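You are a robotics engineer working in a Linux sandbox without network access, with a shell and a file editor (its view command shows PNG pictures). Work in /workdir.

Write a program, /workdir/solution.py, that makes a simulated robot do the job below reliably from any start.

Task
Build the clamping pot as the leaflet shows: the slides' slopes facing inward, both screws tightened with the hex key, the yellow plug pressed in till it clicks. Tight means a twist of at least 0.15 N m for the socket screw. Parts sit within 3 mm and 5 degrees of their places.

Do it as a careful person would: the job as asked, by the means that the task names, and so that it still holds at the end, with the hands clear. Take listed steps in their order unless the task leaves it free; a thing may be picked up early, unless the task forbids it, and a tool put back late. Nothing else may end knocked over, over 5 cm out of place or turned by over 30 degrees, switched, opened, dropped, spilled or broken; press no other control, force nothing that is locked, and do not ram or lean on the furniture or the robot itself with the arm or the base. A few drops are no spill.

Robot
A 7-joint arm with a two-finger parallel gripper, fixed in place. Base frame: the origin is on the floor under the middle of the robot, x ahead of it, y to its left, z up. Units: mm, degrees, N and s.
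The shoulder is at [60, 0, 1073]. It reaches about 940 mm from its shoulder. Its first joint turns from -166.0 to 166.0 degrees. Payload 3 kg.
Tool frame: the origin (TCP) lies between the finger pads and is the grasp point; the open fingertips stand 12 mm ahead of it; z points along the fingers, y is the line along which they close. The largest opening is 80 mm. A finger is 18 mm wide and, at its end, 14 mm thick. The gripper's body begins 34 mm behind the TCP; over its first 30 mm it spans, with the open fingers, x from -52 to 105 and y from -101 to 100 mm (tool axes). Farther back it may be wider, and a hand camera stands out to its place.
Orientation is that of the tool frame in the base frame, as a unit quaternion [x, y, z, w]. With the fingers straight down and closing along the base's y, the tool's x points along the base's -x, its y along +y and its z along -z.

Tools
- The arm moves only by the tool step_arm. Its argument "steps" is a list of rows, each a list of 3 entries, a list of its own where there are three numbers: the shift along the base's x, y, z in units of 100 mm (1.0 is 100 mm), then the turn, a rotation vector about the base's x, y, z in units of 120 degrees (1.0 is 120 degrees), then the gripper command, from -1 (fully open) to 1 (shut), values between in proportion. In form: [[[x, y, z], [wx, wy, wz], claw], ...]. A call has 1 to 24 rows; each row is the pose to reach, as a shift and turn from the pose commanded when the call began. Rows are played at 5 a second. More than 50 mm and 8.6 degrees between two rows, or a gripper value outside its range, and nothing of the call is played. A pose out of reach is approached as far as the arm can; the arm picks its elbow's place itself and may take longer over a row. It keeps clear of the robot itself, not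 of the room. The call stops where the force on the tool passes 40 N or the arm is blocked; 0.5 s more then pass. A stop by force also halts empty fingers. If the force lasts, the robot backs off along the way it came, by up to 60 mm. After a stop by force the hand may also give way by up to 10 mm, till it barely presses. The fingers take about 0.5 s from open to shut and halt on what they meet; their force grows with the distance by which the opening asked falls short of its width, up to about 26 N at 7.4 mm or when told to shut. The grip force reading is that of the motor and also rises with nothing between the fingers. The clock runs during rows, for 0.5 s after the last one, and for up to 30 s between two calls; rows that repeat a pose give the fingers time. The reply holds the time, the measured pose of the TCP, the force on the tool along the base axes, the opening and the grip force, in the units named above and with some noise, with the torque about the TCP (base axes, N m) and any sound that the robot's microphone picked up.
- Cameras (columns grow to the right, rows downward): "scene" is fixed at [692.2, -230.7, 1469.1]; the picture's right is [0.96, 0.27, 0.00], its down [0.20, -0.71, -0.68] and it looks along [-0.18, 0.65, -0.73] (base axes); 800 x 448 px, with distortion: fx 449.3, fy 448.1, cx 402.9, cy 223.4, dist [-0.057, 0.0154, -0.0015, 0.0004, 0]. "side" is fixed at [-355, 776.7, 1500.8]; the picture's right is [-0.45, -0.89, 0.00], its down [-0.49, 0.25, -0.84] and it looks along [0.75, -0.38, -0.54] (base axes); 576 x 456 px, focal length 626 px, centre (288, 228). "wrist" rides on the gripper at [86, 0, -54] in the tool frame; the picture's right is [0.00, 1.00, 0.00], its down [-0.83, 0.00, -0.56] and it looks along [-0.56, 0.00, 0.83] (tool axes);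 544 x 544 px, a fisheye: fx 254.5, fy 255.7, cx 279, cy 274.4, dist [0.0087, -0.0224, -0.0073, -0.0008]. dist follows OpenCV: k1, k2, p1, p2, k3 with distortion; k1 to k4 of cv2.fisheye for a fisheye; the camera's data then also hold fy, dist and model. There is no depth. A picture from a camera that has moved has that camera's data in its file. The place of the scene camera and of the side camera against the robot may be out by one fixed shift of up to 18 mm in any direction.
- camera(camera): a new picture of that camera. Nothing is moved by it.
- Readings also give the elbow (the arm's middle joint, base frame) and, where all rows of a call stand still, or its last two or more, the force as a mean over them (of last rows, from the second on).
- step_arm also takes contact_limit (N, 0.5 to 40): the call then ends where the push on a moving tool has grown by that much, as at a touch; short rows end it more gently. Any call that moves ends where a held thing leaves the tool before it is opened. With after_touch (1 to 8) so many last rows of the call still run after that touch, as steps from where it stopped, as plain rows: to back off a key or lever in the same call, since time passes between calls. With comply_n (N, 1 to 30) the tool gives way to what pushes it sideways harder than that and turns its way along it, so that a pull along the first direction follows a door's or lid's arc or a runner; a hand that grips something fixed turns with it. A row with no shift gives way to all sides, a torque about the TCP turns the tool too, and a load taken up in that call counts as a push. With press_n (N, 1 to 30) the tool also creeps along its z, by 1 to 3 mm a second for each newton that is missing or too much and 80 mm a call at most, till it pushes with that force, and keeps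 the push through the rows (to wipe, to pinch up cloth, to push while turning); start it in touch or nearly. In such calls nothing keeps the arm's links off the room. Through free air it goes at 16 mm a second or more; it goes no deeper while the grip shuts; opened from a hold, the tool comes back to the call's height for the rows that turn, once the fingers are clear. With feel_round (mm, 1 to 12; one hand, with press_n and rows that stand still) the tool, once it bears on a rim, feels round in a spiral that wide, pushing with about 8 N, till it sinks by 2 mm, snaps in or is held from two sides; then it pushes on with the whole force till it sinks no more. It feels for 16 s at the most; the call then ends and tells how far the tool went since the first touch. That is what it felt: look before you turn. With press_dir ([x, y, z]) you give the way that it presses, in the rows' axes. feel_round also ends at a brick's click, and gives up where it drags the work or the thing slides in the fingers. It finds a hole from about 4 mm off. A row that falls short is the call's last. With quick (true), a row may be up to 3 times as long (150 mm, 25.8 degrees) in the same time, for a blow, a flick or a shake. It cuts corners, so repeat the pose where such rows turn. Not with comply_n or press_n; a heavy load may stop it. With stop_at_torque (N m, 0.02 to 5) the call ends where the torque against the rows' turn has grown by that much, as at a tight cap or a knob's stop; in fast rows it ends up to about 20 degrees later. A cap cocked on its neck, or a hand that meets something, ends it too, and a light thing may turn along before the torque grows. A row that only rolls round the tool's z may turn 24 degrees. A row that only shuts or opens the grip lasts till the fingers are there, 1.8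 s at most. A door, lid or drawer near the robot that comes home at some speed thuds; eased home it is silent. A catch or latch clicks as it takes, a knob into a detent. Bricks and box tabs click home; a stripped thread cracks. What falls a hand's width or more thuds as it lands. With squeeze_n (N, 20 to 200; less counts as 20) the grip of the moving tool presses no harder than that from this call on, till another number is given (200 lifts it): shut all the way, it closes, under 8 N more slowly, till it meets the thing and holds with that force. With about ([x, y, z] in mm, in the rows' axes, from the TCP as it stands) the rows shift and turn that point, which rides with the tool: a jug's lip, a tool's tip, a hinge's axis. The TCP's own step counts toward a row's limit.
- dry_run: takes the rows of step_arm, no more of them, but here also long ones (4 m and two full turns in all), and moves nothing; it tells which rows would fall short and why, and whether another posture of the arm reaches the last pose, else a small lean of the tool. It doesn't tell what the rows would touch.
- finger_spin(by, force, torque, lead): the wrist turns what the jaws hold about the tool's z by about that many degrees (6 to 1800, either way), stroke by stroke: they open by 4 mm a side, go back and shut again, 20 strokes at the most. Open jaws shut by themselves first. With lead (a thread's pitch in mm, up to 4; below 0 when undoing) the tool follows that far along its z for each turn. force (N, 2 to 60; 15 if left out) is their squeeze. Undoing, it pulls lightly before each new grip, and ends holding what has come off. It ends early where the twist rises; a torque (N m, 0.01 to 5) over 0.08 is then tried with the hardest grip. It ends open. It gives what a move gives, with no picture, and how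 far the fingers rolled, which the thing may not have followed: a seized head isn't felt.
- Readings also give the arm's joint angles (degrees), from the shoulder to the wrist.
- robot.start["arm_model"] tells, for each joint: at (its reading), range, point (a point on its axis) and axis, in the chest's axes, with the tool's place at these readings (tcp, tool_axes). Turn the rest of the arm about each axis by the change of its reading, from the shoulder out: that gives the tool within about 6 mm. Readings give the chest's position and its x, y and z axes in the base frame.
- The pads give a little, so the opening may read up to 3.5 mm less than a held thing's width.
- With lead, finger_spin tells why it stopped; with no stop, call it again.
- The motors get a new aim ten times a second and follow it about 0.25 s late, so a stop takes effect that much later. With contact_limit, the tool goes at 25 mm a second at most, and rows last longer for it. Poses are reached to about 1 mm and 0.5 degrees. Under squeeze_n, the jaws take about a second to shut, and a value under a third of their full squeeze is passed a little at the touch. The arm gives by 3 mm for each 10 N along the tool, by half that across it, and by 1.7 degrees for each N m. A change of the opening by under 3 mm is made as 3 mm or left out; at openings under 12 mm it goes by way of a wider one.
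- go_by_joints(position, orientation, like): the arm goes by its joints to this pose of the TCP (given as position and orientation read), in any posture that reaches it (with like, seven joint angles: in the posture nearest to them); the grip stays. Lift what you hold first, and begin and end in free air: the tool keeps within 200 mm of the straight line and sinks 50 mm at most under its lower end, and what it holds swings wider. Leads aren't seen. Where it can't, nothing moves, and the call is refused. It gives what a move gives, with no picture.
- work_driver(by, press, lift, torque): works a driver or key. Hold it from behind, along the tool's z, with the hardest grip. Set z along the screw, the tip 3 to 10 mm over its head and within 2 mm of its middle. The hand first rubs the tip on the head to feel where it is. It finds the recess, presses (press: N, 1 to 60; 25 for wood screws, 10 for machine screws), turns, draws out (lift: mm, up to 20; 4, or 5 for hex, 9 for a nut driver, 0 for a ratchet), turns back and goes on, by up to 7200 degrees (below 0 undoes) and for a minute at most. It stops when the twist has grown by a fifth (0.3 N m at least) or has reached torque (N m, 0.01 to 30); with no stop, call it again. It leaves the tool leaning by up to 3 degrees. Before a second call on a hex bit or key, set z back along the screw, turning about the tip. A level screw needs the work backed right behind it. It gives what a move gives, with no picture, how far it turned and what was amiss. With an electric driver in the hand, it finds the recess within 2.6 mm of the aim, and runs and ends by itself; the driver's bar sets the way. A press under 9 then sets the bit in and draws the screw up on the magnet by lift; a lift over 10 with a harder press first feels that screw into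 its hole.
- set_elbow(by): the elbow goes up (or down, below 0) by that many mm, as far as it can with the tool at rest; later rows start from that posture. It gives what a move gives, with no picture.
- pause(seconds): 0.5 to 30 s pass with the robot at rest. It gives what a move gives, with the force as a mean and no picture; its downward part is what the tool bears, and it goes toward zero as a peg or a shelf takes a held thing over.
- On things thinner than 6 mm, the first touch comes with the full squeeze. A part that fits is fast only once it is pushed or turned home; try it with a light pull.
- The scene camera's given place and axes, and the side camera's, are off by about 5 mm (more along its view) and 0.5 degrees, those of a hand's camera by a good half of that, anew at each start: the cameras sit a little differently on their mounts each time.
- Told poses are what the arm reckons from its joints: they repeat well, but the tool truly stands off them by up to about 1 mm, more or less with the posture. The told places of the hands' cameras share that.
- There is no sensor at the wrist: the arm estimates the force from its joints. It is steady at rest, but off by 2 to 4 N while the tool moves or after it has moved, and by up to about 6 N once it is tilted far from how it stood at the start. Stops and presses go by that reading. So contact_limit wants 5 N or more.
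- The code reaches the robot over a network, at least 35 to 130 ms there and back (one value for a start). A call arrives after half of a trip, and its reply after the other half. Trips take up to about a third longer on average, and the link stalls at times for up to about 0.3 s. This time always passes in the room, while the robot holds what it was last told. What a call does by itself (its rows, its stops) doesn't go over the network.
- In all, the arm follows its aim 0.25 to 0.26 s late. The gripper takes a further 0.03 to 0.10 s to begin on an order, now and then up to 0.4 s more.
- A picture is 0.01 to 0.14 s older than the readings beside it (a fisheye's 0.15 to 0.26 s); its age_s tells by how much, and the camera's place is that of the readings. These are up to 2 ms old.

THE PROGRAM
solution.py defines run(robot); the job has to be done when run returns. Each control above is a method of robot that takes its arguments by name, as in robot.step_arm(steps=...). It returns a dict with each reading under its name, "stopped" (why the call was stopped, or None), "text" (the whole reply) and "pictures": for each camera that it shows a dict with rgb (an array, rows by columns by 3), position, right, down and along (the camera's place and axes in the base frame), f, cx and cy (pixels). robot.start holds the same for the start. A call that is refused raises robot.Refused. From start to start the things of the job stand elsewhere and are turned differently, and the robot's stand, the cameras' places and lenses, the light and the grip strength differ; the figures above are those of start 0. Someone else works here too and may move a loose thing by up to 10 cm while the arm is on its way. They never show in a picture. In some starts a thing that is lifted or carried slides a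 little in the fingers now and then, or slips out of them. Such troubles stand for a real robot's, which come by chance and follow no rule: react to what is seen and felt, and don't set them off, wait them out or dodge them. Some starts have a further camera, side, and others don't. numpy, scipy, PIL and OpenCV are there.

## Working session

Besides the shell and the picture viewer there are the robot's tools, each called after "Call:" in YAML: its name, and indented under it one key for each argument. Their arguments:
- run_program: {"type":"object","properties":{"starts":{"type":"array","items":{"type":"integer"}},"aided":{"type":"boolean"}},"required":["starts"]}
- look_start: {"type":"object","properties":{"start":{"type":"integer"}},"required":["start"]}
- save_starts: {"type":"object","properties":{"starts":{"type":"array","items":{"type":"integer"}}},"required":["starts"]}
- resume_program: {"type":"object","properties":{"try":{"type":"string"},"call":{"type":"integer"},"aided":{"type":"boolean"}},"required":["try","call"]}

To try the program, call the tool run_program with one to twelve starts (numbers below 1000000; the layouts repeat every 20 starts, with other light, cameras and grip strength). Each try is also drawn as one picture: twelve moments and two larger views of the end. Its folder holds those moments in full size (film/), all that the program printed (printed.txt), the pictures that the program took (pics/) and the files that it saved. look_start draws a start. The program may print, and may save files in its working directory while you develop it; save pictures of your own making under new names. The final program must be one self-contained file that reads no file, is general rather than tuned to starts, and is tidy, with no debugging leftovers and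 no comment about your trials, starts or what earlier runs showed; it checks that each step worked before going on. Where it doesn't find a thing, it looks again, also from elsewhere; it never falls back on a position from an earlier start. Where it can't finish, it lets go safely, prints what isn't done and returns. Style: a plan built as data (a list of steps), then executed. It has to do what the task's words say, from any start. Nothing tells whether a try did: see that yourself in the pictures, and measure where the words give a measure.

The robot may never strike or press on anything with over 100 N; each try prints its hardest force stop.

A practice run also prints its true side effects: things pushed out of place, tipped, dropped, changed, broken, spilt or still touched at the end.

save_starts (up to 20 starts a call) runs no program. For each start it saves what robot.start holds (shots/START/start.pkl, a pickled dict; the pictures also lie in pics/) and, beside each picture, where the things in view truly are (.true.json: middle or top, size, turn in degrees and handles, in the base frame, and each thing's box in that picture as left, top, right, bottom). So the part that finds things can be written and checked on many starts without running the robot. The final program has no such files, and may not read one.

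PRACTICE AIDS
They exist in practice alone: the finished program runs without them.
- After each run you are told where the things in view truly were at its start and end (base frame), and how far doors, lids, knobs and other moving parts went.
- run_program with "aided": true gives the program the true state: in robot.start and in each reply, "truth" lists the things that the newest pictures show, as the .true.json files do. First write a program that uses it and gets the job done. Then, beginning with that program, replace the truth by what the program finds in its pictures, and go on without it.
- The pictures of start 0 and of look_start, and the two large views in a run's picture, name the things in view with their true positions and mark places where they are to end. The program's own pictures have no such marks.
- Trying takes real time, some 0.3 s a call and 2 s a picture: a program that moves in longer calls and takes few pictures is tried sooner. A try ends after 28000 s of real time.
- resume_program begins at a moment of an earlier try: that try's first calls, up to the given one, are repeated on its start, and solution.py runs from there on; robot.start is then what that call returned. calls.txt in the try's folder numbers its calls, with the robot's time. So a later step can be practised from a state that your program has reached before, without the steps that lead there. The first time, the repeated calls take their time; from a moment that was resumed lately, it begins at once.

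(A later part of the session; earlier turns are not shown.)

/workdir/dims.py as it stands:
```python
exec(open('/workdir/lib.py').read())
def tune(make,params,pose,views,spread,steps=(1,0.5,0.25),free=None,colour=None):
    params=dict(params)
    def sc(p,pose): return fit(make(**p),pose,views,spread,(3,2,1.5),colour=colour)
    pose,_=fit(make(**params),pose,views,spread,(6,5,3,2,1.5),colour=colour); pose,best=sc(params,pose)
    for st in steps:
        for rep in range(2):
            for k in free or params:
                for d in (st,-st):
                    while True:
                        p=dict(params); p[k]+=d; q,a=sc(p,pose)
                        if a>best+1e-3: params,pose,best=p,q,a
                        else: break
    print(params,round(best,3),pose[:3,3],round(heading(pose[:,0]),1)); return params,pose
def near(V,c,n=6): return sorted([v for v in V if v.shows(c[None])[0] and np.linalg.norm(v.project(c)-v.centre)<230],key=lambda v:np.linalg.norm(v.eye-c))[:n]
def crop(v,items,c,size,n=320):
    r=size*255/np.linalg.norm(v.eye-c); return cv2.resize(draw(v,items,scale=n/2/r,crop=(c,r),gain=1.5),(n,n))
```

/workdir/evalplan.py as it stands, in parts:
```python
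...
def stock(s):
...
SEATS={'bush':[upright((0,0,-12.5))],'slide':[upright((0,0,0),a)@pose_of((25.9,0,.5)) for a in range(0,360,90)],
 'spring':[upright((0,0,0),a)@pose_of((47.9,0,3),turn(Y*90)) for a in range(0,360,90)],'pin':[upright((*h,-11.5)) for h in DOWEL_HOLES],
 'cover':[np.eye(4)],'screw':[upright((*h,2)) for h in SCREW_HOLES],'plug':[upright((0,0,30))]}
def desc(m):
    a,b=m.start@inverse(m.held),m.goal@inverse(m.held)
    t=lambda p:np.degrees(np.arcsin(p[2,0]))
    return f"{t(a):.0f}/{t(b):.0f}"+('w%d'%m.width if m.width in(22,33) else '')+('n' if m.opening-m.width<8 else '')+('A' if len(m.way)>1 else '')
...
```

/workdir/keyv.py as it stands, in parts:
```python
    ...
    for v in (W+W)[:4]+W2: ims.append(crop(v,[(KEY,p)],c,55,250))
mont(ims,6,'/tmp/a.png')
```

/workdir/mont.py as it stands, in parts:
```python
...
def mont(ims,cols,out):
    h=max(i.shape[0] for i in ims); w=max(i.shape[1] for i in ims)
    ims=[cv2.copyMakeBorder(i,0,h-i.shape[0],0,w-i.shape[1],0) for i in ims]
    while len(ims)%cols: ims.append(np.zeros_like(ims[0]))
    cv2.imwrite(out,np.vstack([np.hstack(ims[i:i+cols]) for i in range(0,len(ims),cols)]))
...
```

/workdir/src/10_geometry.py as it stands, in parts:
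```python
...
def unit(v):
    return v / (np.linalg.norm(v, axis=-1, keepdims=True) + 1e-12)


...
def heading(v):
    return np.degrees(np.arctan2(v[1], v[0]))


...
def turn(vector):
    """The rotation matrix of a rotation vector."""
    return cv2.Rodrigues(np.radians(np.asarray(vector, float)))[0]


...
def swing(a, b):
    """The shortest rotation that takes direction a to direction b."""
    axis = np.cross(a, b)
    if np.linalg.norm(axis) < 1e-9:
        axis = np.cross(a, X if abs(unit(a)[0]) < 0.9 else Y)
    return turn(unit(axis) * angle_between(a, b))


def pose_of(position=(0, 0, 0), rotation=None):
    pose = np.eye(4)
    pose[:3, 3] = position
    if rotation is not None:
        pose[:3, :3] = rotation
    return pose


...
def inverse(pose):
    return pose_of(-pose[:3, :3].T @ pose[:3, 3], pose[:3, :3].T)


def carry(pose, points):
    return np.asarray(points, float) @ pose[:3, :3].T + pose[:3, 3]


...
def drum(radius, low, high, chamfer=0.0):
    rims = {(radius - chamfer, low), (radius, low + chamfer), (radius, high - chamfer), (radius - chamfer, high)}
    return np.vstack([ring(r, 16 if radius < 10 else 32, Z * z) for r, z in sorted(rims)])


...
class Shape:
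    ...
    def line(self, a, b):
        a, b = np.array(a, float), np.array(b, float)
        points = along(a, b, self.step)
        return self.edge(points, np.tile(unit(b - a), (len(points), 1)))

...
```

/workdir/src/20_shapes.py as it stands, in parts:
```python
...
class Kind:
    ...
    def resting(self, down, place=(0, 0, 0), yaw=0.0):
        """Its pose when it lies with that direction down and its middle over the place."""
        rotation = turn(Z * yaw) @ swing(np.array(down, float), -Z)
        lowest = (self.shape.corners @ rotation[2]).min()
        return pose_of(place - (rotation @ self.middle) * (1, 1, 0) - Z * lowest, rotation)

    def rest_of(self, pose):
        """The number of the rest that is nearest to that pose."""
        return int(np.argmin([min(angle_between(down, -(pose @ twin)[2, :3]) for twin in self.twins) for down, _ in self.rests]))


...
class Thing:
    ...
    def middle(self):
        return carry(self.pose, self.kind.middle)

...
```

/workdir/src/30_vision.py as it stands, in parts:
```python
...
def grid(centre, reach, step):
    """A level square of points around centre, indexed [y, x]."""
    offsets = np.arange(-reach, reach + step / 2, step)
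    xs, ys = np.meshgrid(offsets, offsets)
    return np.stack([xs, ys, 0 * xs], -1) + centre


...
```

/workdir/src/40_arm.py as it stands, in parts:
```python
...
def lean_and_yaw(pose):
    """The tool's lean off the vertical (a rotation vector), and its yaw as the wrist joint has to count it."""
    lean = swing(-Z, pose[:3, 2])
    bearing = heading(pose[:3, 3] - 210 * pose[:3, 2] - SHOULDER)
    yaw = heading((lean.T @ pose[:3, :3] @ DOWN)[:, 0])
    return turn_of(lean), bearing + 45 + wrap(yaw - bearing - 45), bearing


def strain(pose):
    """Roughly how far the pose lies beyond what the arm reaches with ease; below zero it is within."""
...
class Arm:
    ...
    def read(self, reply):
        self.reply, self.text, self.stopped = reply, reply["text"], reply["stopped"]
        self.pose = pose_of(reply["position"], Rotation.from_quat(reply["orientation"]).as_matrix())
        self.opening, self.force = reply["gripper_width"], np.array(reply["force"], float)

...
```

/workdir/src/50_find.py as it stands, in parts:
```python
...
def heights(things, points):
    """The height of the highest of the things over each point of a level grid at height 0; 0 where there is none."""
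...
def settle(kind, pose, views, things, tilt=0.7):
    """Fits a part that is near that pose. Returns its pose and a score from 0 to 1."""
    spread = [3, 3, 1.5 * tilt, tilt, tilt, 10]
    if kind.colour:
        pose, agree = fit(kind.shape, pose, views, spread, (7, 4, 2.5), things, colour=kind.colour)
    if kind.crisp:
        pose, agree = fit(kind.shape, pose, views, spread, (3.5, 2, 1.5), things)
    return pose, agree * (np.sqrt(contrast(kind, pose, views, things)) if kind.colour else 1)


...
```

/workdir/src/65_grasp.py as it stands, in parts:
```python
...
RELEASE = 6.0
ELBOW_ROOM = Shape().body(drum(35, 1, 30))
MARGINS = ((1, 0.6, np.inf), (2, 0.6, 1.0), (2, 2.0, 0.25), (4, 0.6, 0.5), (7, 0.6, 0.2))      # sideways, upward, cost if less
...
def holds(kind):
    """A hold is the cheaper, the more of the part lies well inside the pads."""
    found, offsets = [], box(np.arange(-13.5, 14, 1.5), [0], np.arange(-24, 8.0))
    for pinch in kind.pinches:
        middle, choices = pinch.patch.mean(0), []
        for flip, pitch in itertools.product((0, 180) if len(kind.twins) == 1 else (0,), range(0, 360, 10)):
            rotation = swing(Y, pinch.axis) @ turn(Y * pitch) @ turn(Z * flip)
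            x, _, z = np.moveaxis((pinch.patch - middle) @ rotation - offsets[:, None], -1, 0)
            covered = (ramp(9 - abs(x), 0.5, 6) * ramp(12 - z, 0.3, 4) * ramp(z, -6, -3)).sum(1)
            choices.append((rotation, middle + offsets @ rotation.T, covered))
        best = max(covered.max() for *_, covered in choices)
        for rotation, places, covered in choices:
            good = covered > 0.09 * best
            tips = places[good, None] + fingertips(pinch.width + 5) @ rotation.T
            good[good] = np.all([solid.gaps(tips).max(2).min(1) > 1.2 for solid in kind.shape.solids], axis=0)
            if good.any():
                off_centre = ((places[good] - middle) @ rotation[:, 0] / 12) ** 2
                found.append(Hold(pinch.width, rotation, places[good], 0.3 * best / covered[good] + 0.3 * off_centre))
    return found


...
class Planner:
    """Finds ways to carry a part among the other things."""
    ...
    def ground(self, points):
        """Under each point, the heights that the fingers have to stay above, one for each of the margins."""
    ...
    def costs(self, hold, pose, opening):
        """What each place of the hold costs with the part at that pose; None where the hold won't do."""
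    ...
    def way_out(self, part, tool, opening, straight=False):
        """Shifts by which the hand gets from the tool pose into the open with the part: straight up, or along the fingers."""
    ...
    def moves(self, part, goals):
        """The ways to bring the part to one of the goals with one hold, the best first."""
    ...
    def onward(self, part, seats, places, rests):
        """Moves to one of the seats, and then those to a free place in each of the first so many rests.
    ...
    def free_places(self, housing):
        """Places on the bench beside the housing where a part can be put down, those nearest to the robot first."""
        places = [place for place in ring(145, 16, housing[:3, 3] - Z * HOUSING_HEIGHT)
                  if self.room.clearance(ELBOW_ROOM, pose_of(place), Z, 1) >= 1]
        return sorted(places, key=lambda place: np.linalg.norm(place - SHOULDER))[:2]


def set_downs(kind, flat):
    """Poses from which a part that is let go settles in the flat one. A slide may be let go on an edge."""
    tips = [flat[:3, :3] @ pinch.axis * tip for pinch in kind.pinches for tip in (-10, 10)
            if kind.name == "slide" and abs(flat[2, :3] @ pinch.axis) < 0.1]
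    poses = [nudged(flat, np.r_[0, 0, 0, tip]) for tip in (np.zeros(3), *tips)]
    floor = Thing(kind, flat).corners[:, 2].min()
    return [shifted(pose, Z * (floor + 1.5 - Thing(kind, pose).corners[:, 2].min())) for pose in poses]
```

```bash
cd /workdir; cat > dbg.py <<'E'
exec(open('/workdir/evalplan.py').read().split("if __name__")[0])
def why(s,n,idx,rest):
    F,L=stock(s); H=F['housing'].pose; k=KINDS[n]
    part=[t for t in L if t.kind is k and (k.rest_of(t.pose)>0 if n=='slide' else abs(t.pose[2,2])<.5)][idx]
    L.remove(part); P=Planner([*F.values(),*[t for t in L if n=='slide' or t.kind.name in('key','plug')]]); places=P.free_places(H)
    print('bench',F['bench'].pose[2], [P.ground(p[None])[0] for p in places],places)
    flats=[k.resting(k.rests[rest][0],p,y) for p in places for y in range(0,360,45)]
    print('to same rest',[desc(m) for m in itertools.islice(P.moves(part,[g for f in flats for g in set_downs(k,f)]),5)])
    for f in flats:
        m=next(P.onward(Thing(k,f),[H@p for p in SEATS[n]],places,rest),None); print(desc(m[0]) if m else '-',end=' ')
    print()
    f=flats[0]
    for h in holds(k):
        for st in (f@t for t in k.twins):
            T=st@pose_of(h.places[0],h.rotation)
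            if T[2,2]>-.54 or abs(T[2,1])>.2: continue
            c=P.costs(h,st,h.width+12); tilt=np.degrees(np.arcsin(T[2,0]))
            if tilt<-35 or 5<abs(tilt)<25: continue
            w=None
            if c is not None:
                i=(c+h.costs).argmin(); T=st@pose_of(h.places[i],h.rotation); w=P.way_out(Thing(k,st),T,h.width+12)
            print('  w%d y=%s tilt %.0f yaw %.0f strain %.0f z %.1f'%(h.width,np.abs(h.rotation[:,1]).argmax(),tilt,lean_and_yaw(T)[1]-lean_and_yaw(T)[2],strain(T),T[2,3]-f[2,3]),None if c is None else '%.1f+%.1f'%(c[i],h.costs[i]),'way',w is not None)
why(7,'slide',0,2); why(0,'screw',0,0)
E
python3 dbg.py
```

```text
bench [ -0.     0.     1.   739.72] [array([740.09, 740.09, 741.49, 740.1 , 740.11], dtype=float32), array([739.96, 739.96, 741.36, 739.96, 739.97], dtype=float32)] [array([623.44, 554.25, 739.72]), array([509.52, 668.18, 739.72])]
to same rest ['0/-10w22', '0/-10w22', '-0/-10w22', '-20/-10w22', '0/10w22']
- - - - - - - - - - - - - - - - 
  w16 y=2 tilt -30 yaw -50 strain -52 z 10.3 1.1+0.6 way False
  w16 y=2 tilt -0 yaw -44 strain 14 z 8.0 None way False
  w16 y=2 tilt 30 yaw -39 strain 100 z 0.8 None way False
  w16 y=2 tilt 40 yaw -38 strain 131 z -3.9 None way False
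  w16 y=2 tilt 50 yaw -37 strain 161 z -5.3 None way False
  w16 y=2 tilt 50 yaw 126 strain -68 z 8.7 2.9+0.6 way False
  w16 y=2 tilt 40 yaw 128 strain -63 z 9.4 1.9+0.7 way False
  w16 y=2 tilt 30 yaw 130 strain -52 z 10.3 1.2+0.6 way False
  w16 y=2 tilt 0 yaw 135 strain -1 z 8.0 None way False
  w16 y=2 tilt -30 yaw 140 strain 86 z 14.8 None way False
  w22 y=0 tilt -30 yaw 221 strain 79 z 15.8 None way False
  w22 y=0 tilt 0 yaw -134 strain 29 z 3.0 None way False
  w22 y=0 tilt 30 yaw -128 strain 23 z -0.2 None way False
  w22 y=0 tilt 40 yaw -126 strain 21 z -3.7 None way False
  w22 y=0 tilt 50 yaw -124 strain 19 z -4.2 None way False
  w22 y=0 tilt 50 yaw 38 strain 151 z -4.2 None way False
  w22 y=0 tilt 40 yaw 39 strain 120 z -3.7 None way False
  w22 y=0 tilt 30 yaw 40 strain 90 z -0.2 None way False
  w22 y=0 tilt -0 yaw 46 strain -1 z 6.0 1.0+0.4 way False
  w22 y=0 tilt -30 yaw 52 strain -56 z 9.3 1.0+0.5 way False
bench [ -0.     0.     1.   740.19] [array([740.69, 740.69, 742.09, 740.69, 740.7 ], dtype=float32)] [array([539.94, 324.78, 740.19])]
to same rest []
- - - - -32/50 -32/50 - - 
  w13 y=1 tilt -28 yaw -40 strain -65 z 13.4 0.9+0.6 way True
  w13 y=1 tilt 2 yaw -33 strain -72 z 11.0 0.1+0.3 way False
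  w13 y=1 tilt 32 yaw -28 strain -77 z 13.2 1.2+0.6 way False
  w13 y=1 tilt 42 yaw -27 strain -55 z 12.0 2.3+0.5 way False
  w13 y=1 tilt 52 yaw -26 strain -19 z 11.3 3.5+0.5 way False
  w13 y=1 tilt -32 yaw 152 strain -43 z 13.2 1.4+0.6 way False
  w13 y=1 tilt -2 yaw 147 strain -48 z 11.0 0.2+0.3 way False
  w13 y=1 tilt 28 yaw 140 strain -55 z 13.4 1.1+0.6 way True
  w13 y=1 tilt 38 yaw 138 strain -57 z 12.2 2.0+0.4 way True
  w13 y=1 tilt 48 yaw 136 strain -59 z 11.6 3.0+0.5 way True
  w33 y=2 tilt -30 yaw 224 strain 29 z 14.6 None way False
  w33 y=2 tilt -0 yaw -125 strain 20 z 12.2 None way False
  w33 y=2 tilt 30 yaw -113 strain 8 z 7.2 None way False
  w33 y=2 tilt 44 yaw -106 strain 1 z 4.0 None way False
  w33 y=2 tilt -35 yaw 223 strain 28 z 14.7 None way False
  w33 y=2 tilt -5 yaw -127 strain 22 z 12.8 None way False
  w33 y=2 tilt 40 yaw -108 strain 3 z 5.1 None way False
  w33 y=2 tilt 54 yaw -103 strain -2 z 1.9 None way False
  w33 y=2 tilt 5 yaw -123 strain 18 z 11.5 None way False
  w33 y=2 tilt 35 yaw -110 strain 5 z 6.1 None way False
  w33 y=2 tilt 49 yaw -104 strain -1 z 3.0 None way False
  w33 y=2 tilt -30 yaw 224 strain 29 z 14.6 None way False
  w33 y=2 tilt -0 yaw -125 strain 20 z 12.2 None way False
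  w33 y=2 tilt 30 yaw -113 strain 8 z 7.2 None way False
  w33 y=2 tilt 44 yaw -106 strain 1 z 4.0 None way False
  w33 y=2 tilt -35 yaw 223 strain 28 z 14.7 None way False
  w33 y=2 tilt -5 yaw -127 strain 22 z 12.8 None way False
  w33 y=2 tilt 40 yaw -108 strain 3 z 5.1 None way False
  w33 y=2 tilt 54 yaw -103 strain -2 z 1.9 None way False
  w33 y=2 tilt 5 yaw -123 strain 18 z 11.5 None way False
  w33 y=2 tilt 35 yaw -110 strain 5 z 6.1 None way False
  w33 y=2 tilt 49 yaw -104 strain -1 z 3.0 None way False
  w33 y=2 tilt -30 yaw 224 strain 29 z 14.6 None way False
  w33 y=2 tilt -0 yaw -125 strain 20 z 12.2 None way False
  w33 y=2 tilt 30 yaw -113 strain 8 z 7.2 None way False
  w33 y=2 tilt 44 yaw -106 strain 1 z 4.0 None way False
  w33 y=2 tilt -5 yaw -127 strain 22 z 12.8 None way False
  w33 y=2 tilt 40 yaw -108 strain 3 z 5.1 None way False
  w33 y=2 tilt 54 yaw -103 strain -2 z 1.9 None way False
  w33 y=2 tilt -35 yaw 223 strain 28 z 14.7 None way False
  w33 y=2 tilt 5 yaw -123 strain 18 z 11.5 None way False
  w33 y=2 tilt 35 yaw -110 strain 5 z 6.1 None way False
  w33 y=2 tilt 49 yaw -104 strain -1 z 3.0 None way False
  w33 y=2 tilt -0 yaw -125 strain 20 z 12.2 None way False
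  w33 y=2 tilt 30 yaw -113 strain 8 z 7.2 None way False
  w33 y=2 tilt 44 yaw -106 strain 1 z 4.0 None way False
  w33 y=2 tilt -30 yaw 224 strain 29 z 14.6 None way False
  w33 y=2 tilt 40 yaw -108 strain 3 z 5.1 None way False
  w33 y=2 tilt 54 yaw -103 strain -2 z 1.9 None way False
  w33 y=2 tilt -35 yaw 223 strain 28 z 14.7 None way False
  w33 y=2 tilt -5 yaw -127 strain 22 z 12.8 None way False
  w33 y=2 tilt 35 yaw -110 strain 5 z 6.1 None way False
  w33 y=2 tilt 49 yaw -104 strain -1 z 3.0 None way False
  w33 y=2 tilt 5 yaw -123 strain 18 z 11.5 None way False
  w33 y=2 tilt 30 yaw -113 strain 8 z 7.2 None way False
  w33 y=2 tilt 44 yaw -106 strain 1 z 4.0 None way False
  w33 y=2 tilt -30 yaw 224 strain 29 z 14.6 None way False
  w33 y=2 tilt -0 yaw -125 strain 20 z 12.2 None way False
  w33 y=2 tilt 40 yaw -108 strain 3 z 5.1 None way False
  w33 y=2 tilt 54 yaw -103 strain -2 z 1.9 None way False
  w33 y=2 tilt -35 yaw 223 strain 28 z 14.7 None way False
  w33 y=2 tilt -5 yaw -127 strain 22 z 12.8 None way False
  w33 y=2 tilt 49 yaw -104 strain -1 z 3.0 None way False
  w33 y=2 tilt 5 yaw -123 strain 18 z 11.5 None way False
  w33 y=2 tilt 35 yaw -110 strain 5 z 6.1 None way False
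  w33 y=2 tilt -30 yaw 224 strain 29 z 14.6 None way False
  w33 y=2 tilt -0 yaw -125 strain 20 z 12.2 None way False
  w33 y=2 tilt 30 yaw -113 strain 8 z 7.2 None way False
  w33 y=2 tilt 44 yaw -106 strain 1 z 4.0 None way False
  w33 y=2 tilt -35 yaw 223 strain 28 z 14.7 None way False
  w33 y=2 tilt -5 yaw -127 strain 22 z 12.8 None way False
  w33 y=2 tilt 40 yaw -108 strain 3 z 5.1 None way False
  w33 y=2 tilt 54 yaw -103 strain -2 z 1.9 None way False
  w33 y=2 tilt 5 yaw -123 strain 18 z 11.5 None way False
  w33 y=2 tilt 35 yaw -110 strain 5 z 6.1 None way False
  w33 y=2 tilt 49 yaw -104 strain -1 z 3.0 None way False
  w33 y=2 tilt -30 yaw 224 strain 29 z 14.6 None way False
  w33 y=2 tilt -0 yaw -125 strain 20 z 12.2 None way False
  w33 y=2 tilt 30 yaw -113 strain 8 z 7.2 None way False
  w33 y=2 tilt 44 yaw -106 strain 1 z 4.0 None way False
  w33 y=2 tilt -35 yaw 223 strain 28 z 14.7 None way False
  w33 y=2 tilt -5 yaw -127 strain 22 z 12.8 None way False
  w33 y=2 tilt 40 yaw -108 strain 3 z 5.1 None way False
  w33 y=2 tilt 54 yaw -103 strain -2 z 1.9 None way False
  w33 y=2 tilt 5 yaw -123 strain 18 z 11.5 None way False
  w33 y=2 tilt 35 yaw -110 strain 5 z 6.1 None way False
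  w33 y=2 tilt 49 yaw -104 strain -1 z 3.0 None way False
  w33 y=2 tilt -30 yaw 224 strain 29 z 14.6 None way False
  w33 y=2 tilt 0 yaw -125 strain 20 z 12.2 None way False
  w33 y=2 tilt 30 yaw -113 strain 8 z 7.2 None way False
  w33 y=2 tilt 44 yaw -106 strain 1 z 4.0 None way False
  w33 y=2 tilt -35 yaw 223 strain 28 z 14.7 None way False
  w33 y=2 tilt -5 yaw -127 strain 22 z 12.8 None way False
  w33 y=2 tilt 40 yaw -108 strain 3 z 5.1 None way False
  w33 y=2 tilt 54 yaw -103 strain -2 z 1.9 None way False
  w33 y=2 tilt 5 yaw -123 strain 18 z 11.5 None way False
  w33 y=2 tilt 35 yaw -110 strain 5 z 6.1 None way False
  w33 y=2 tilt 49 yaw -104 strain -1 z 3.0 None way False
  w33 y=2 tilt -30 yaw 224 strain 29 z 14.6 None way False
  w33 y=2 tilt 0 yaw -125 strain 20 z 12.2 None way False
  w33 y=2 tilt 30 yaw -113 strain 8 z 7.2 None way False
  w33 y=2 tilt 44 yaw -106 strain 1 z 4.0 None way False
  w33 y=2 tilt -35 yaw 223 strain 28 z 14.7 None way False
  w33 y=2 tilt -5 yaw -127 strain 22 z 12.8 None way False
  w33 y=2 tilt 40 yaw -108 strain 3 z 5.1 None way False
  w33 y=2 tilt 54 yaw -103 strain -2 z 1.9 None way False
  w33 y=2 tilt 5 yaw -123 strain 18 z 11.5 None way False
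  w33 y=2 tilt 35 yaw -110 strain 5 z 6.1 None way False
  w33 y=2 tilt 49 yaw -104 strain -1 z 3.0 None way False
  w33 y=2 tilt -30 yaw 224 strain 29 z 14.6 None way False
  w33 y=2 tilt 0 yaw -125 strain 20 z 12.2 None way False
  w33 y=2 tilt 30 yaw -113 strain 8 z 7.2 None way False
  w33 y=2 tilt 44 yaw -106 strain 1 z 4.0 None way False
  w33 y=2 tilt -35 yaw 223 strain 28 z 14.7 None way False
  w33 y=2 tilt -5 yaw -127 strain 22 z 12.8 None way False
  w33 y=2 tilt 40 yaw -108 strain 3 z 5.1 None way False
  w33 y=2 tilt 54 yaw -103 strain -2 z 1.9 None way False
  w33 y=2 tilt 5 yaw -123 strain 18 z 11.5 None way False
  w33 y=2 tilt 35 yaw -110 strain 5 z 6.1 None way False
  w33 y=2 tilt 49 yaw -104 strain -1 z 3.0 None way False
  w33 y=2 tilt -30 yaw 224 strain 29 z 14.6 None way False
  w33 y=2 tilt 0 yaw -125 strain 20 z 12.2 None way False
  w33 y=2 tilt 30 yaw -113 strain 8 z 7.2 None way False
  w33 y=2 tilt 44 yaw -106 strain 1 z 4.0 None way False
  w33 y=2 tilt -35 yaw 223 strain 28 z 14.7 None way False
  w33 y=2 tilt -5 yaw -127 strain 22 z 12.8 None way False
  w33 y=2 tilt 40 yaw -108 strain 3 z 5.1 None way False
  w33 y=2 tilt 54 yaw -103 strain -2 z 1.9 None way False
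  w33 y=2 tilt 5 yaw -123 strain 18 z 11.5 None way False
  w33 y=2 tilt 35 yaw -110 strain 5 z 6.1 None way False
  w33 y=2 tilt 49 yaw -104 strain -1 z 3.0 None way False
  w33 y=2 tilt -30 yaw 224 strain 29 z 14.6 None way False
  w33 y=2 tilt 0 yaw -125 strain 20 z 12.2 None way False
  w33 y=2 tilt 30 yaw -113 strain 8 z 7.2 None way False
  w33 y=2 tilt 44 yaw -106 strain 1 z 4.0 None way False
  w33 y=2 tilt -35 yaw 223 strain 28 z 14.7 None way False
  w33 y=2 tilt -5 yaw -127 strain 22 z 12.8 None way False
  w33 y=2 tilt 40 yaw -108 strain 3 z 5.1 None way False
  w33 y=2 tilt 54 yaw -103 strain -2 z 1.9 None way False
  w33 y=2 tilt 5 yaw -123 strain 18 z 11.5 None way False
  w33 y=2 tilt 35 yaw -110 strain 5 z 6.1 None way False
  w33 y=2 tilt 49 yaw -104 strain -1 z 3.0 None way False
```

```bash
cd /workdir; cat > ed.py <<'E'
def sub(f,a,b,n=1):
    f=f if '.' in f else __import__('glob').glob(f'/workdir/src/{f}*')[0]
    s=open(f).read(); assert s.count(a)>=1,(f,a); open(f,'w').write(s.replace(a,b) if n==0 else s.replace(a,b,n))
def cut(f,a,b,new):
    f=f if '.' in f else __import__('glob').glob(f'/workdir/src/{f}*')[0]
    s=open(f).read(); i=s.index(a); j=s.index(b,i) if b else len(s); open(f,'w').write(s[:i]+new+s[j:])
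E
python3 - <<'E'
from ed import *
sub('65','drum(35, 1, 30)','drum(35, 3, 30)')
sub('65','''        for flip, pitch in itertools.product((0, 180) if len(kind.twins) == 1 else (0,), range(0, 360, 10)):
            rotation = swing(Y, pinch.axis) @ turn(Y * pitch) @ turn(Z * flip)
''','''        for flip, pitch in itertools.product((0, 180), range(0, 360, 10)):
            rotation = swing(Y, pinch.axis) @ turn(Y * pitch) @ turn(Z * flip)
            if any(abs(twins @ rotation - earlier).max((1, 2)).min() < 0.12 for earlier, _, _ in choices):
                continue
''')
sub('65','''np.arange(-24, 8.0))
''','''np.arange(-24, 8.0))
    twins = np.array(kind.twins)[:, :3, :3]
''')
sub('50','spread = [3, 3, 1.5 * tilt, tilt, tilt, 10]','spread = [3, 3, 0.25 * tilt, tilt, tilt, 10]')
E
rm -r cache; time python3 evalplan.py all
```

```text
0 11s sli 1/0, 0/0, 0/0, 0/0 | scr FAIL0[ 212. -212.  -38.], -10/-10
1 16s bus -1/0 | sli r3>3:0/0w22n r3>0:-30/50w22 0/0, r2>0:51/-30w22 0/0, 0/0, 1/0 | spr 0/0, 0/0, 0/0, 0/0n | scr FAIL0[-105.  175.  -39.], FAIL0[-282.  -40.  -39.] | plu -40/-40
2 20s sli r2>2:-10/0w22 r2>1:50/-30 r1>0:-30/50 0/0, 0/0, 0/0, 0/0 | spr 0/0, r0>0:50/50 0/0, 0/0, 0/0 | scr 0/0, -10/-10 | plu 31/30
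3 19s sli FAIL5[275. -78. -39.], r4>2:51/-30w22n r2>1:50/-30 r1>0:-30/50 0/0, 0/0, 0/0 | scr r0>0:1/2 42/-40, FAIL0[-297.   26.  -38.] | plu -40/-40
4 8s bus -1/0 | sli 0/0, 0/0, FAIL0[201. 197. -23.], 0/0 | spr 0/0n, 0/0, 0/0, 0/0 | pin -20/-20, 0/0 | cov -10/-10 | scr 0/0, -10/-10 | plu 30/30
5 11s sli 0/0, 0/0, -1/0, 10/10 | scr 35/-50, r0>0:5/2 52/-30 | plu 30/30
6 14s sli 0/0, 0/0, 1/0, 0/0 | spr r0>0:30/30 0/0, 0/0, 0/0, 0/0 | scr FAIL0[322.  22. -39.], 0/0 | plu -41/-40
7 54s sli r3>3:0/0w22 r3>3:0/0 r3>3:0/0 r3>3:0/0 r3>3:0/0 LOOP, r2>0:51/-30w22 0/0, 0/0, 0/0 | scr 43/-40, 0/0 | plu 30/30
8 9s sli FAIL3[108. 257. -36.], 0/0, 0/0, 0/0 | spr 0/0, 0/0, 0/0, FAIL0[153. 112. -24.] | cov -10/-10 | scr FAIL0[-234.  -90.  -40.], -10/-10 | plu 30/30
9 11s sli -1/0, 0/0, 0/0, -1/0 | scr 44/-40, 0/0 | plu 31/30
10 13s sli r1>0:50/-30 0/0, 0/0, -1/0, 0/0 | scr r0>0:5/2n 42/-40, FAIL0[ 142. -172.  -40.] | plu -40/-40
11 11s sli r3>0:49/-30w22 0/0, r2>0:49/-30w22 0/0, 1/0, 1/0 | pin 0/0, 10/10 | scr 0/0, -10/-10 | plu -40/-40
12 21s sli r5>4:-15/20 r4>2:50/-30w22 r2>1:50/-30 r1>0:-30/50 0/0, 0/0, 0/0, 0/0 | scr FAIL0[-126.   58.  -39.], -10/-10A | plu -40/-40
13 20s sli FAIL2[173. 210. -36.], -1/0, 0/0, -1/0 | scr FAIL0[  22. -308.  -40.], 0/0 | plu 30/30
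14 14s sli r3>0:50/-30w22 0/0, r3>0:51/-30w22 0/0, -1/0, 0/0 | scr 0/0, -10/-10 | plu -40/-40
15 9s sli 0/0, FAIL0[-255.   57.  -24.], 0/0, 0/0 | spr 0/0, 0/0, 0/0n, 0/0 | scr FAIL0[310.  41. -39.], 0/0 | plu 30/30
16 10s sli -10/-10, -1/0, 0/0, -1/0 | spr FAIL0[110. 144. -24.], 0/0, 0/0, 0/0 | scr 0/0, -10/-10
17 12s sli r1>0:51/-30 0/0, 0/0, 0/0n, 0/0 | scr FAIL0[-310.    8.  -39.], 0/0 | plu -39/-40
18 9s sli -1/0, -10/-10, 0/0, 0/0 | spr FAIL0[ 179. -113.  -24.], 0/0, 0/0, 0/0 | pin -10/-10, 0/0 | scr FAIL0[-124.   24.  -39.], FAIL0[-314.   40.  -39.]
19 12s sli FAIL3[-258.   -9.  -37.], FAIL2[-256.   24.  -37.], 0/0, 0/0n | spr 0/0, 0/0, FAIL0[-156.   94.  -24.], 0/0 | scr r0>0:4/2 32/-50, 0/0 | plu 30/30
real	6m7.487s
user	11m57.984s
sys	0m1.438s
```

```bash
cd /workdir; cat > dbg.py <<'E'
exec(open('/workdir/evalplan.py').read().split("if __name__")[0])
ims=[]
def why(s,n,at):
    F,L=stock(s); H=F['housing'].pose; k=KINDS[n]
    part=min([t for t in L if t.kind is k],key=lambda t:np.linalg.norm(carry(inverse(H),t.middle)[:2]-at))
    L.remove(part); order=list(SEATS)
    P=Planner([*F.values(),*[t for t in L if t.kind.name=='key' or order.index(t.kind.name)>=order.index(n)]])
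    res={}
    for h in holds(k):
        for st in (part.pose@t for t in k.twins):
            T=st@pose_of(h.places[0],h.rotation)
            if T[2,2]>-.54 or abs(T[2,1])>.15: continue
            c=P.costs(h,st,h.width+6); tilt=int(round(np.degrees(np.arcsin(T[2,0]))/10)); r='S' if strain(T)>0 else 'F'
            if c is not None:
                i=(c+h.costs).argmin(); T=st@pose_of(h.places[i],h.rotation); r='o' if P.way_out(Thing(k,st),T,h.width+6) else 'B'
            res.setdefault((int(h.width),int(round(heading(T[:,1])/15)*15)),{})[tilt]=r
    print(s,n,'r%.0f'%np.linalg.norm(part.middle[:2]-SHOULDER[:2]),' '.join(f"w{w}@{y}:"+''.join(v.get(t,'.') for t in range(-5,6)) for (w,y),v in sorted(res.items())))
    g=grid(part.middle*(1,1,0),130,1); hm=heights(P.things,g); hp=heights([part],g)
    im=cv2.applyColorMap(np.clip((hm-738)*3,0,255).astype(np.uint8),cv2.COLORMAP_VIRIDIS); im[hp>0]=(0,0,255)
    d=unit((SHOULDER-part.middle)[:2]); cv2.line(im,tuple((130+d*90).astype(int).tolist()),tuple((130+d*128).astype(int).tolist()),(255,255,255),2)
    im=np.ascontiguousarray(im[::-1]); cv2.putText(im,f'{s} {n}',(3,14),0,.5,(255,255,255)); ims.append(im)
for a in sys.argv[1:]:
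    s,n,x,y=a.split(':'); why(int(s),n,(float(x),float(y)))
mont(ims,6,'/tmp/a.png')
E
python3 dbg.py 0:screw:212:-212 1:screw:-105:175 1:screw:-282:-40 3:slide:275:-78 3:screw:-297:26 4:slide:201:197 6:screw:322:22 8:slide:108:257 8:spring:153:112 8:screw:-234:-90 10:screw:142:-172 12:screw:-126:58 13:slide:173:210 13:screw:22:-308 15:slide:-255:57 15:screw:310:41 16:spring:110:144 17:screw:-310:8 18:spring:179:-113 18:screw:-124:24 18:screw:-314:40 19:slide:-258:-9 19:slide:-256:24 19:spring:-156:94
```

```text
0 screw r584 w13@-135:FFFFFFFFFFF w13@45:FFFFFFFFFFF w33@-45:.SS.SSS.SS. w33@135:.FF.FoF.FF.
1 screw r502 w13@-45:SSSSSSSSSSS w13@135:FFFoooBBBBB w33@-135:.FFF.oF.FF. w33@45:.FF.Fo.FFF.
1 screw r772 w13@-45:SSSSSSSSSSS w13@135:FFFFFSSSSSS w33@-135:.SS.FBF.FF. w33@45:.FF.FBF.SS.
3 slide r830 w16@0:SSSSSSSSSSS w16@180:BBBBSSSSSSS
3 screw r716 w13@-45:SSSSSSSSSSS w13@135:FFFFFFFFSSS
4 slide r834 w16@-135:SSSSSSSSSSS w16@45:SSSSSSSSSSS w22@-45:SSSSSSSFFFF w22@135:FFFFSSSSSSS
6 screw r682 w13@-15:SSSSSSSSBBB w13@165:BBBBBBBBBBB w33@-105:.SS.FFF.FF. w33@75:.FF.FFF.SS.
8 slide r748 w16@0:SSSSSSSSSSS w16@180:FFFFFFSSSSS w22@-90:SSSFFFFFFFF w22@90:FFFFFFFFSSS
8 spring r817 w16@-135:SSSSSSSSSSS w16@45:SSSSSSSSSSS
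8 screw r576 w13@-150:FFFFFFFFFFF w13@30:FFFFFFFFFFF w33@-60:.FF.FBF.FF. w33@120:.FF.FBF.FF.
10 screw r537 w13@-60:FFFFFBBFFFF w13@120:FFFFBBFFFFF w33@-150:.FF.FoF.FF. w33@30:.FF.FoF.FF.
12 screw r591 w13@-45:SSSSSSSSSSS w13@135:FFFFFFFFFFS w33@-135:.FF.FFF.FF. w33@45:.FF.FFF.FF.
13 slide r764 w16@-165:FFFFFFSSSSS w16@15:SSSSSSSSSSS w22@-75:SSSSFFBoBBB w22@105:BBBooFSSSSS
13 screw r636 w13@-45:SSSSSSSSSSS w13@135:FFFFFFFFFSS w33@-135:.FFF.oF.FF. w33@45:.FF.Fo.FFF.
15 slide r830 w16@-120:SSSSSSSSSSS w16@60:SSSSSSSSSSS w22@-30:SSSSSSFFFFF w22@150:FFFFSSSSSSS
15 screw r673 w13@-30:SSSSSSSSSSS w13@150:FFFFBBBFFSS w33@-120:.SF.FBF.FF. w33@60:.FF.FBF.FS.
16 spring r781 w16@-135:BBBBBBBSSSS w16@45:SSSSBBBBBBB
17 screw r687 w13@-45:SSSSSSSSSSS w13@135:FFFFFFFFFSS w33@-135:.SF.FBF.FF. w33@45:.FF.FBF.FS.
18 spring r790 w16@-120:SSSFBSSSSSS w16@60:SSSSSFBSSSS
18 screw r713 w13@-60:SSSFFFFFFFF w13@120:FFFFFFFFSSS w33@-150:.FFF.FF.FF. w33@30:.FF.FF.FFF.
18 screw r796 w13@-75:SSSSSFFFFFF w13@105:FFFFFFSSSSS w33@-165:.SSS.SS.SS. w33@15:.SS.SS.SSS.
19 slide r647 w16@-45:SFFFFFFFFFF w16@135:FFFFFFFFFSS w22@-135:FFFFFFFFFFF w22@45:SSSSSSSSSSF
19 slide r676 w16@-15:SSSFFFFFFSS w16@165:FFFFFFFFSSS w22@-105:FFFFFFFFFFF w22@75:FFFFFFFFFFF
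19 spring r708 w16@-135:BBBBBBBBBBB w16@45:SSSSBBBBBBB
```

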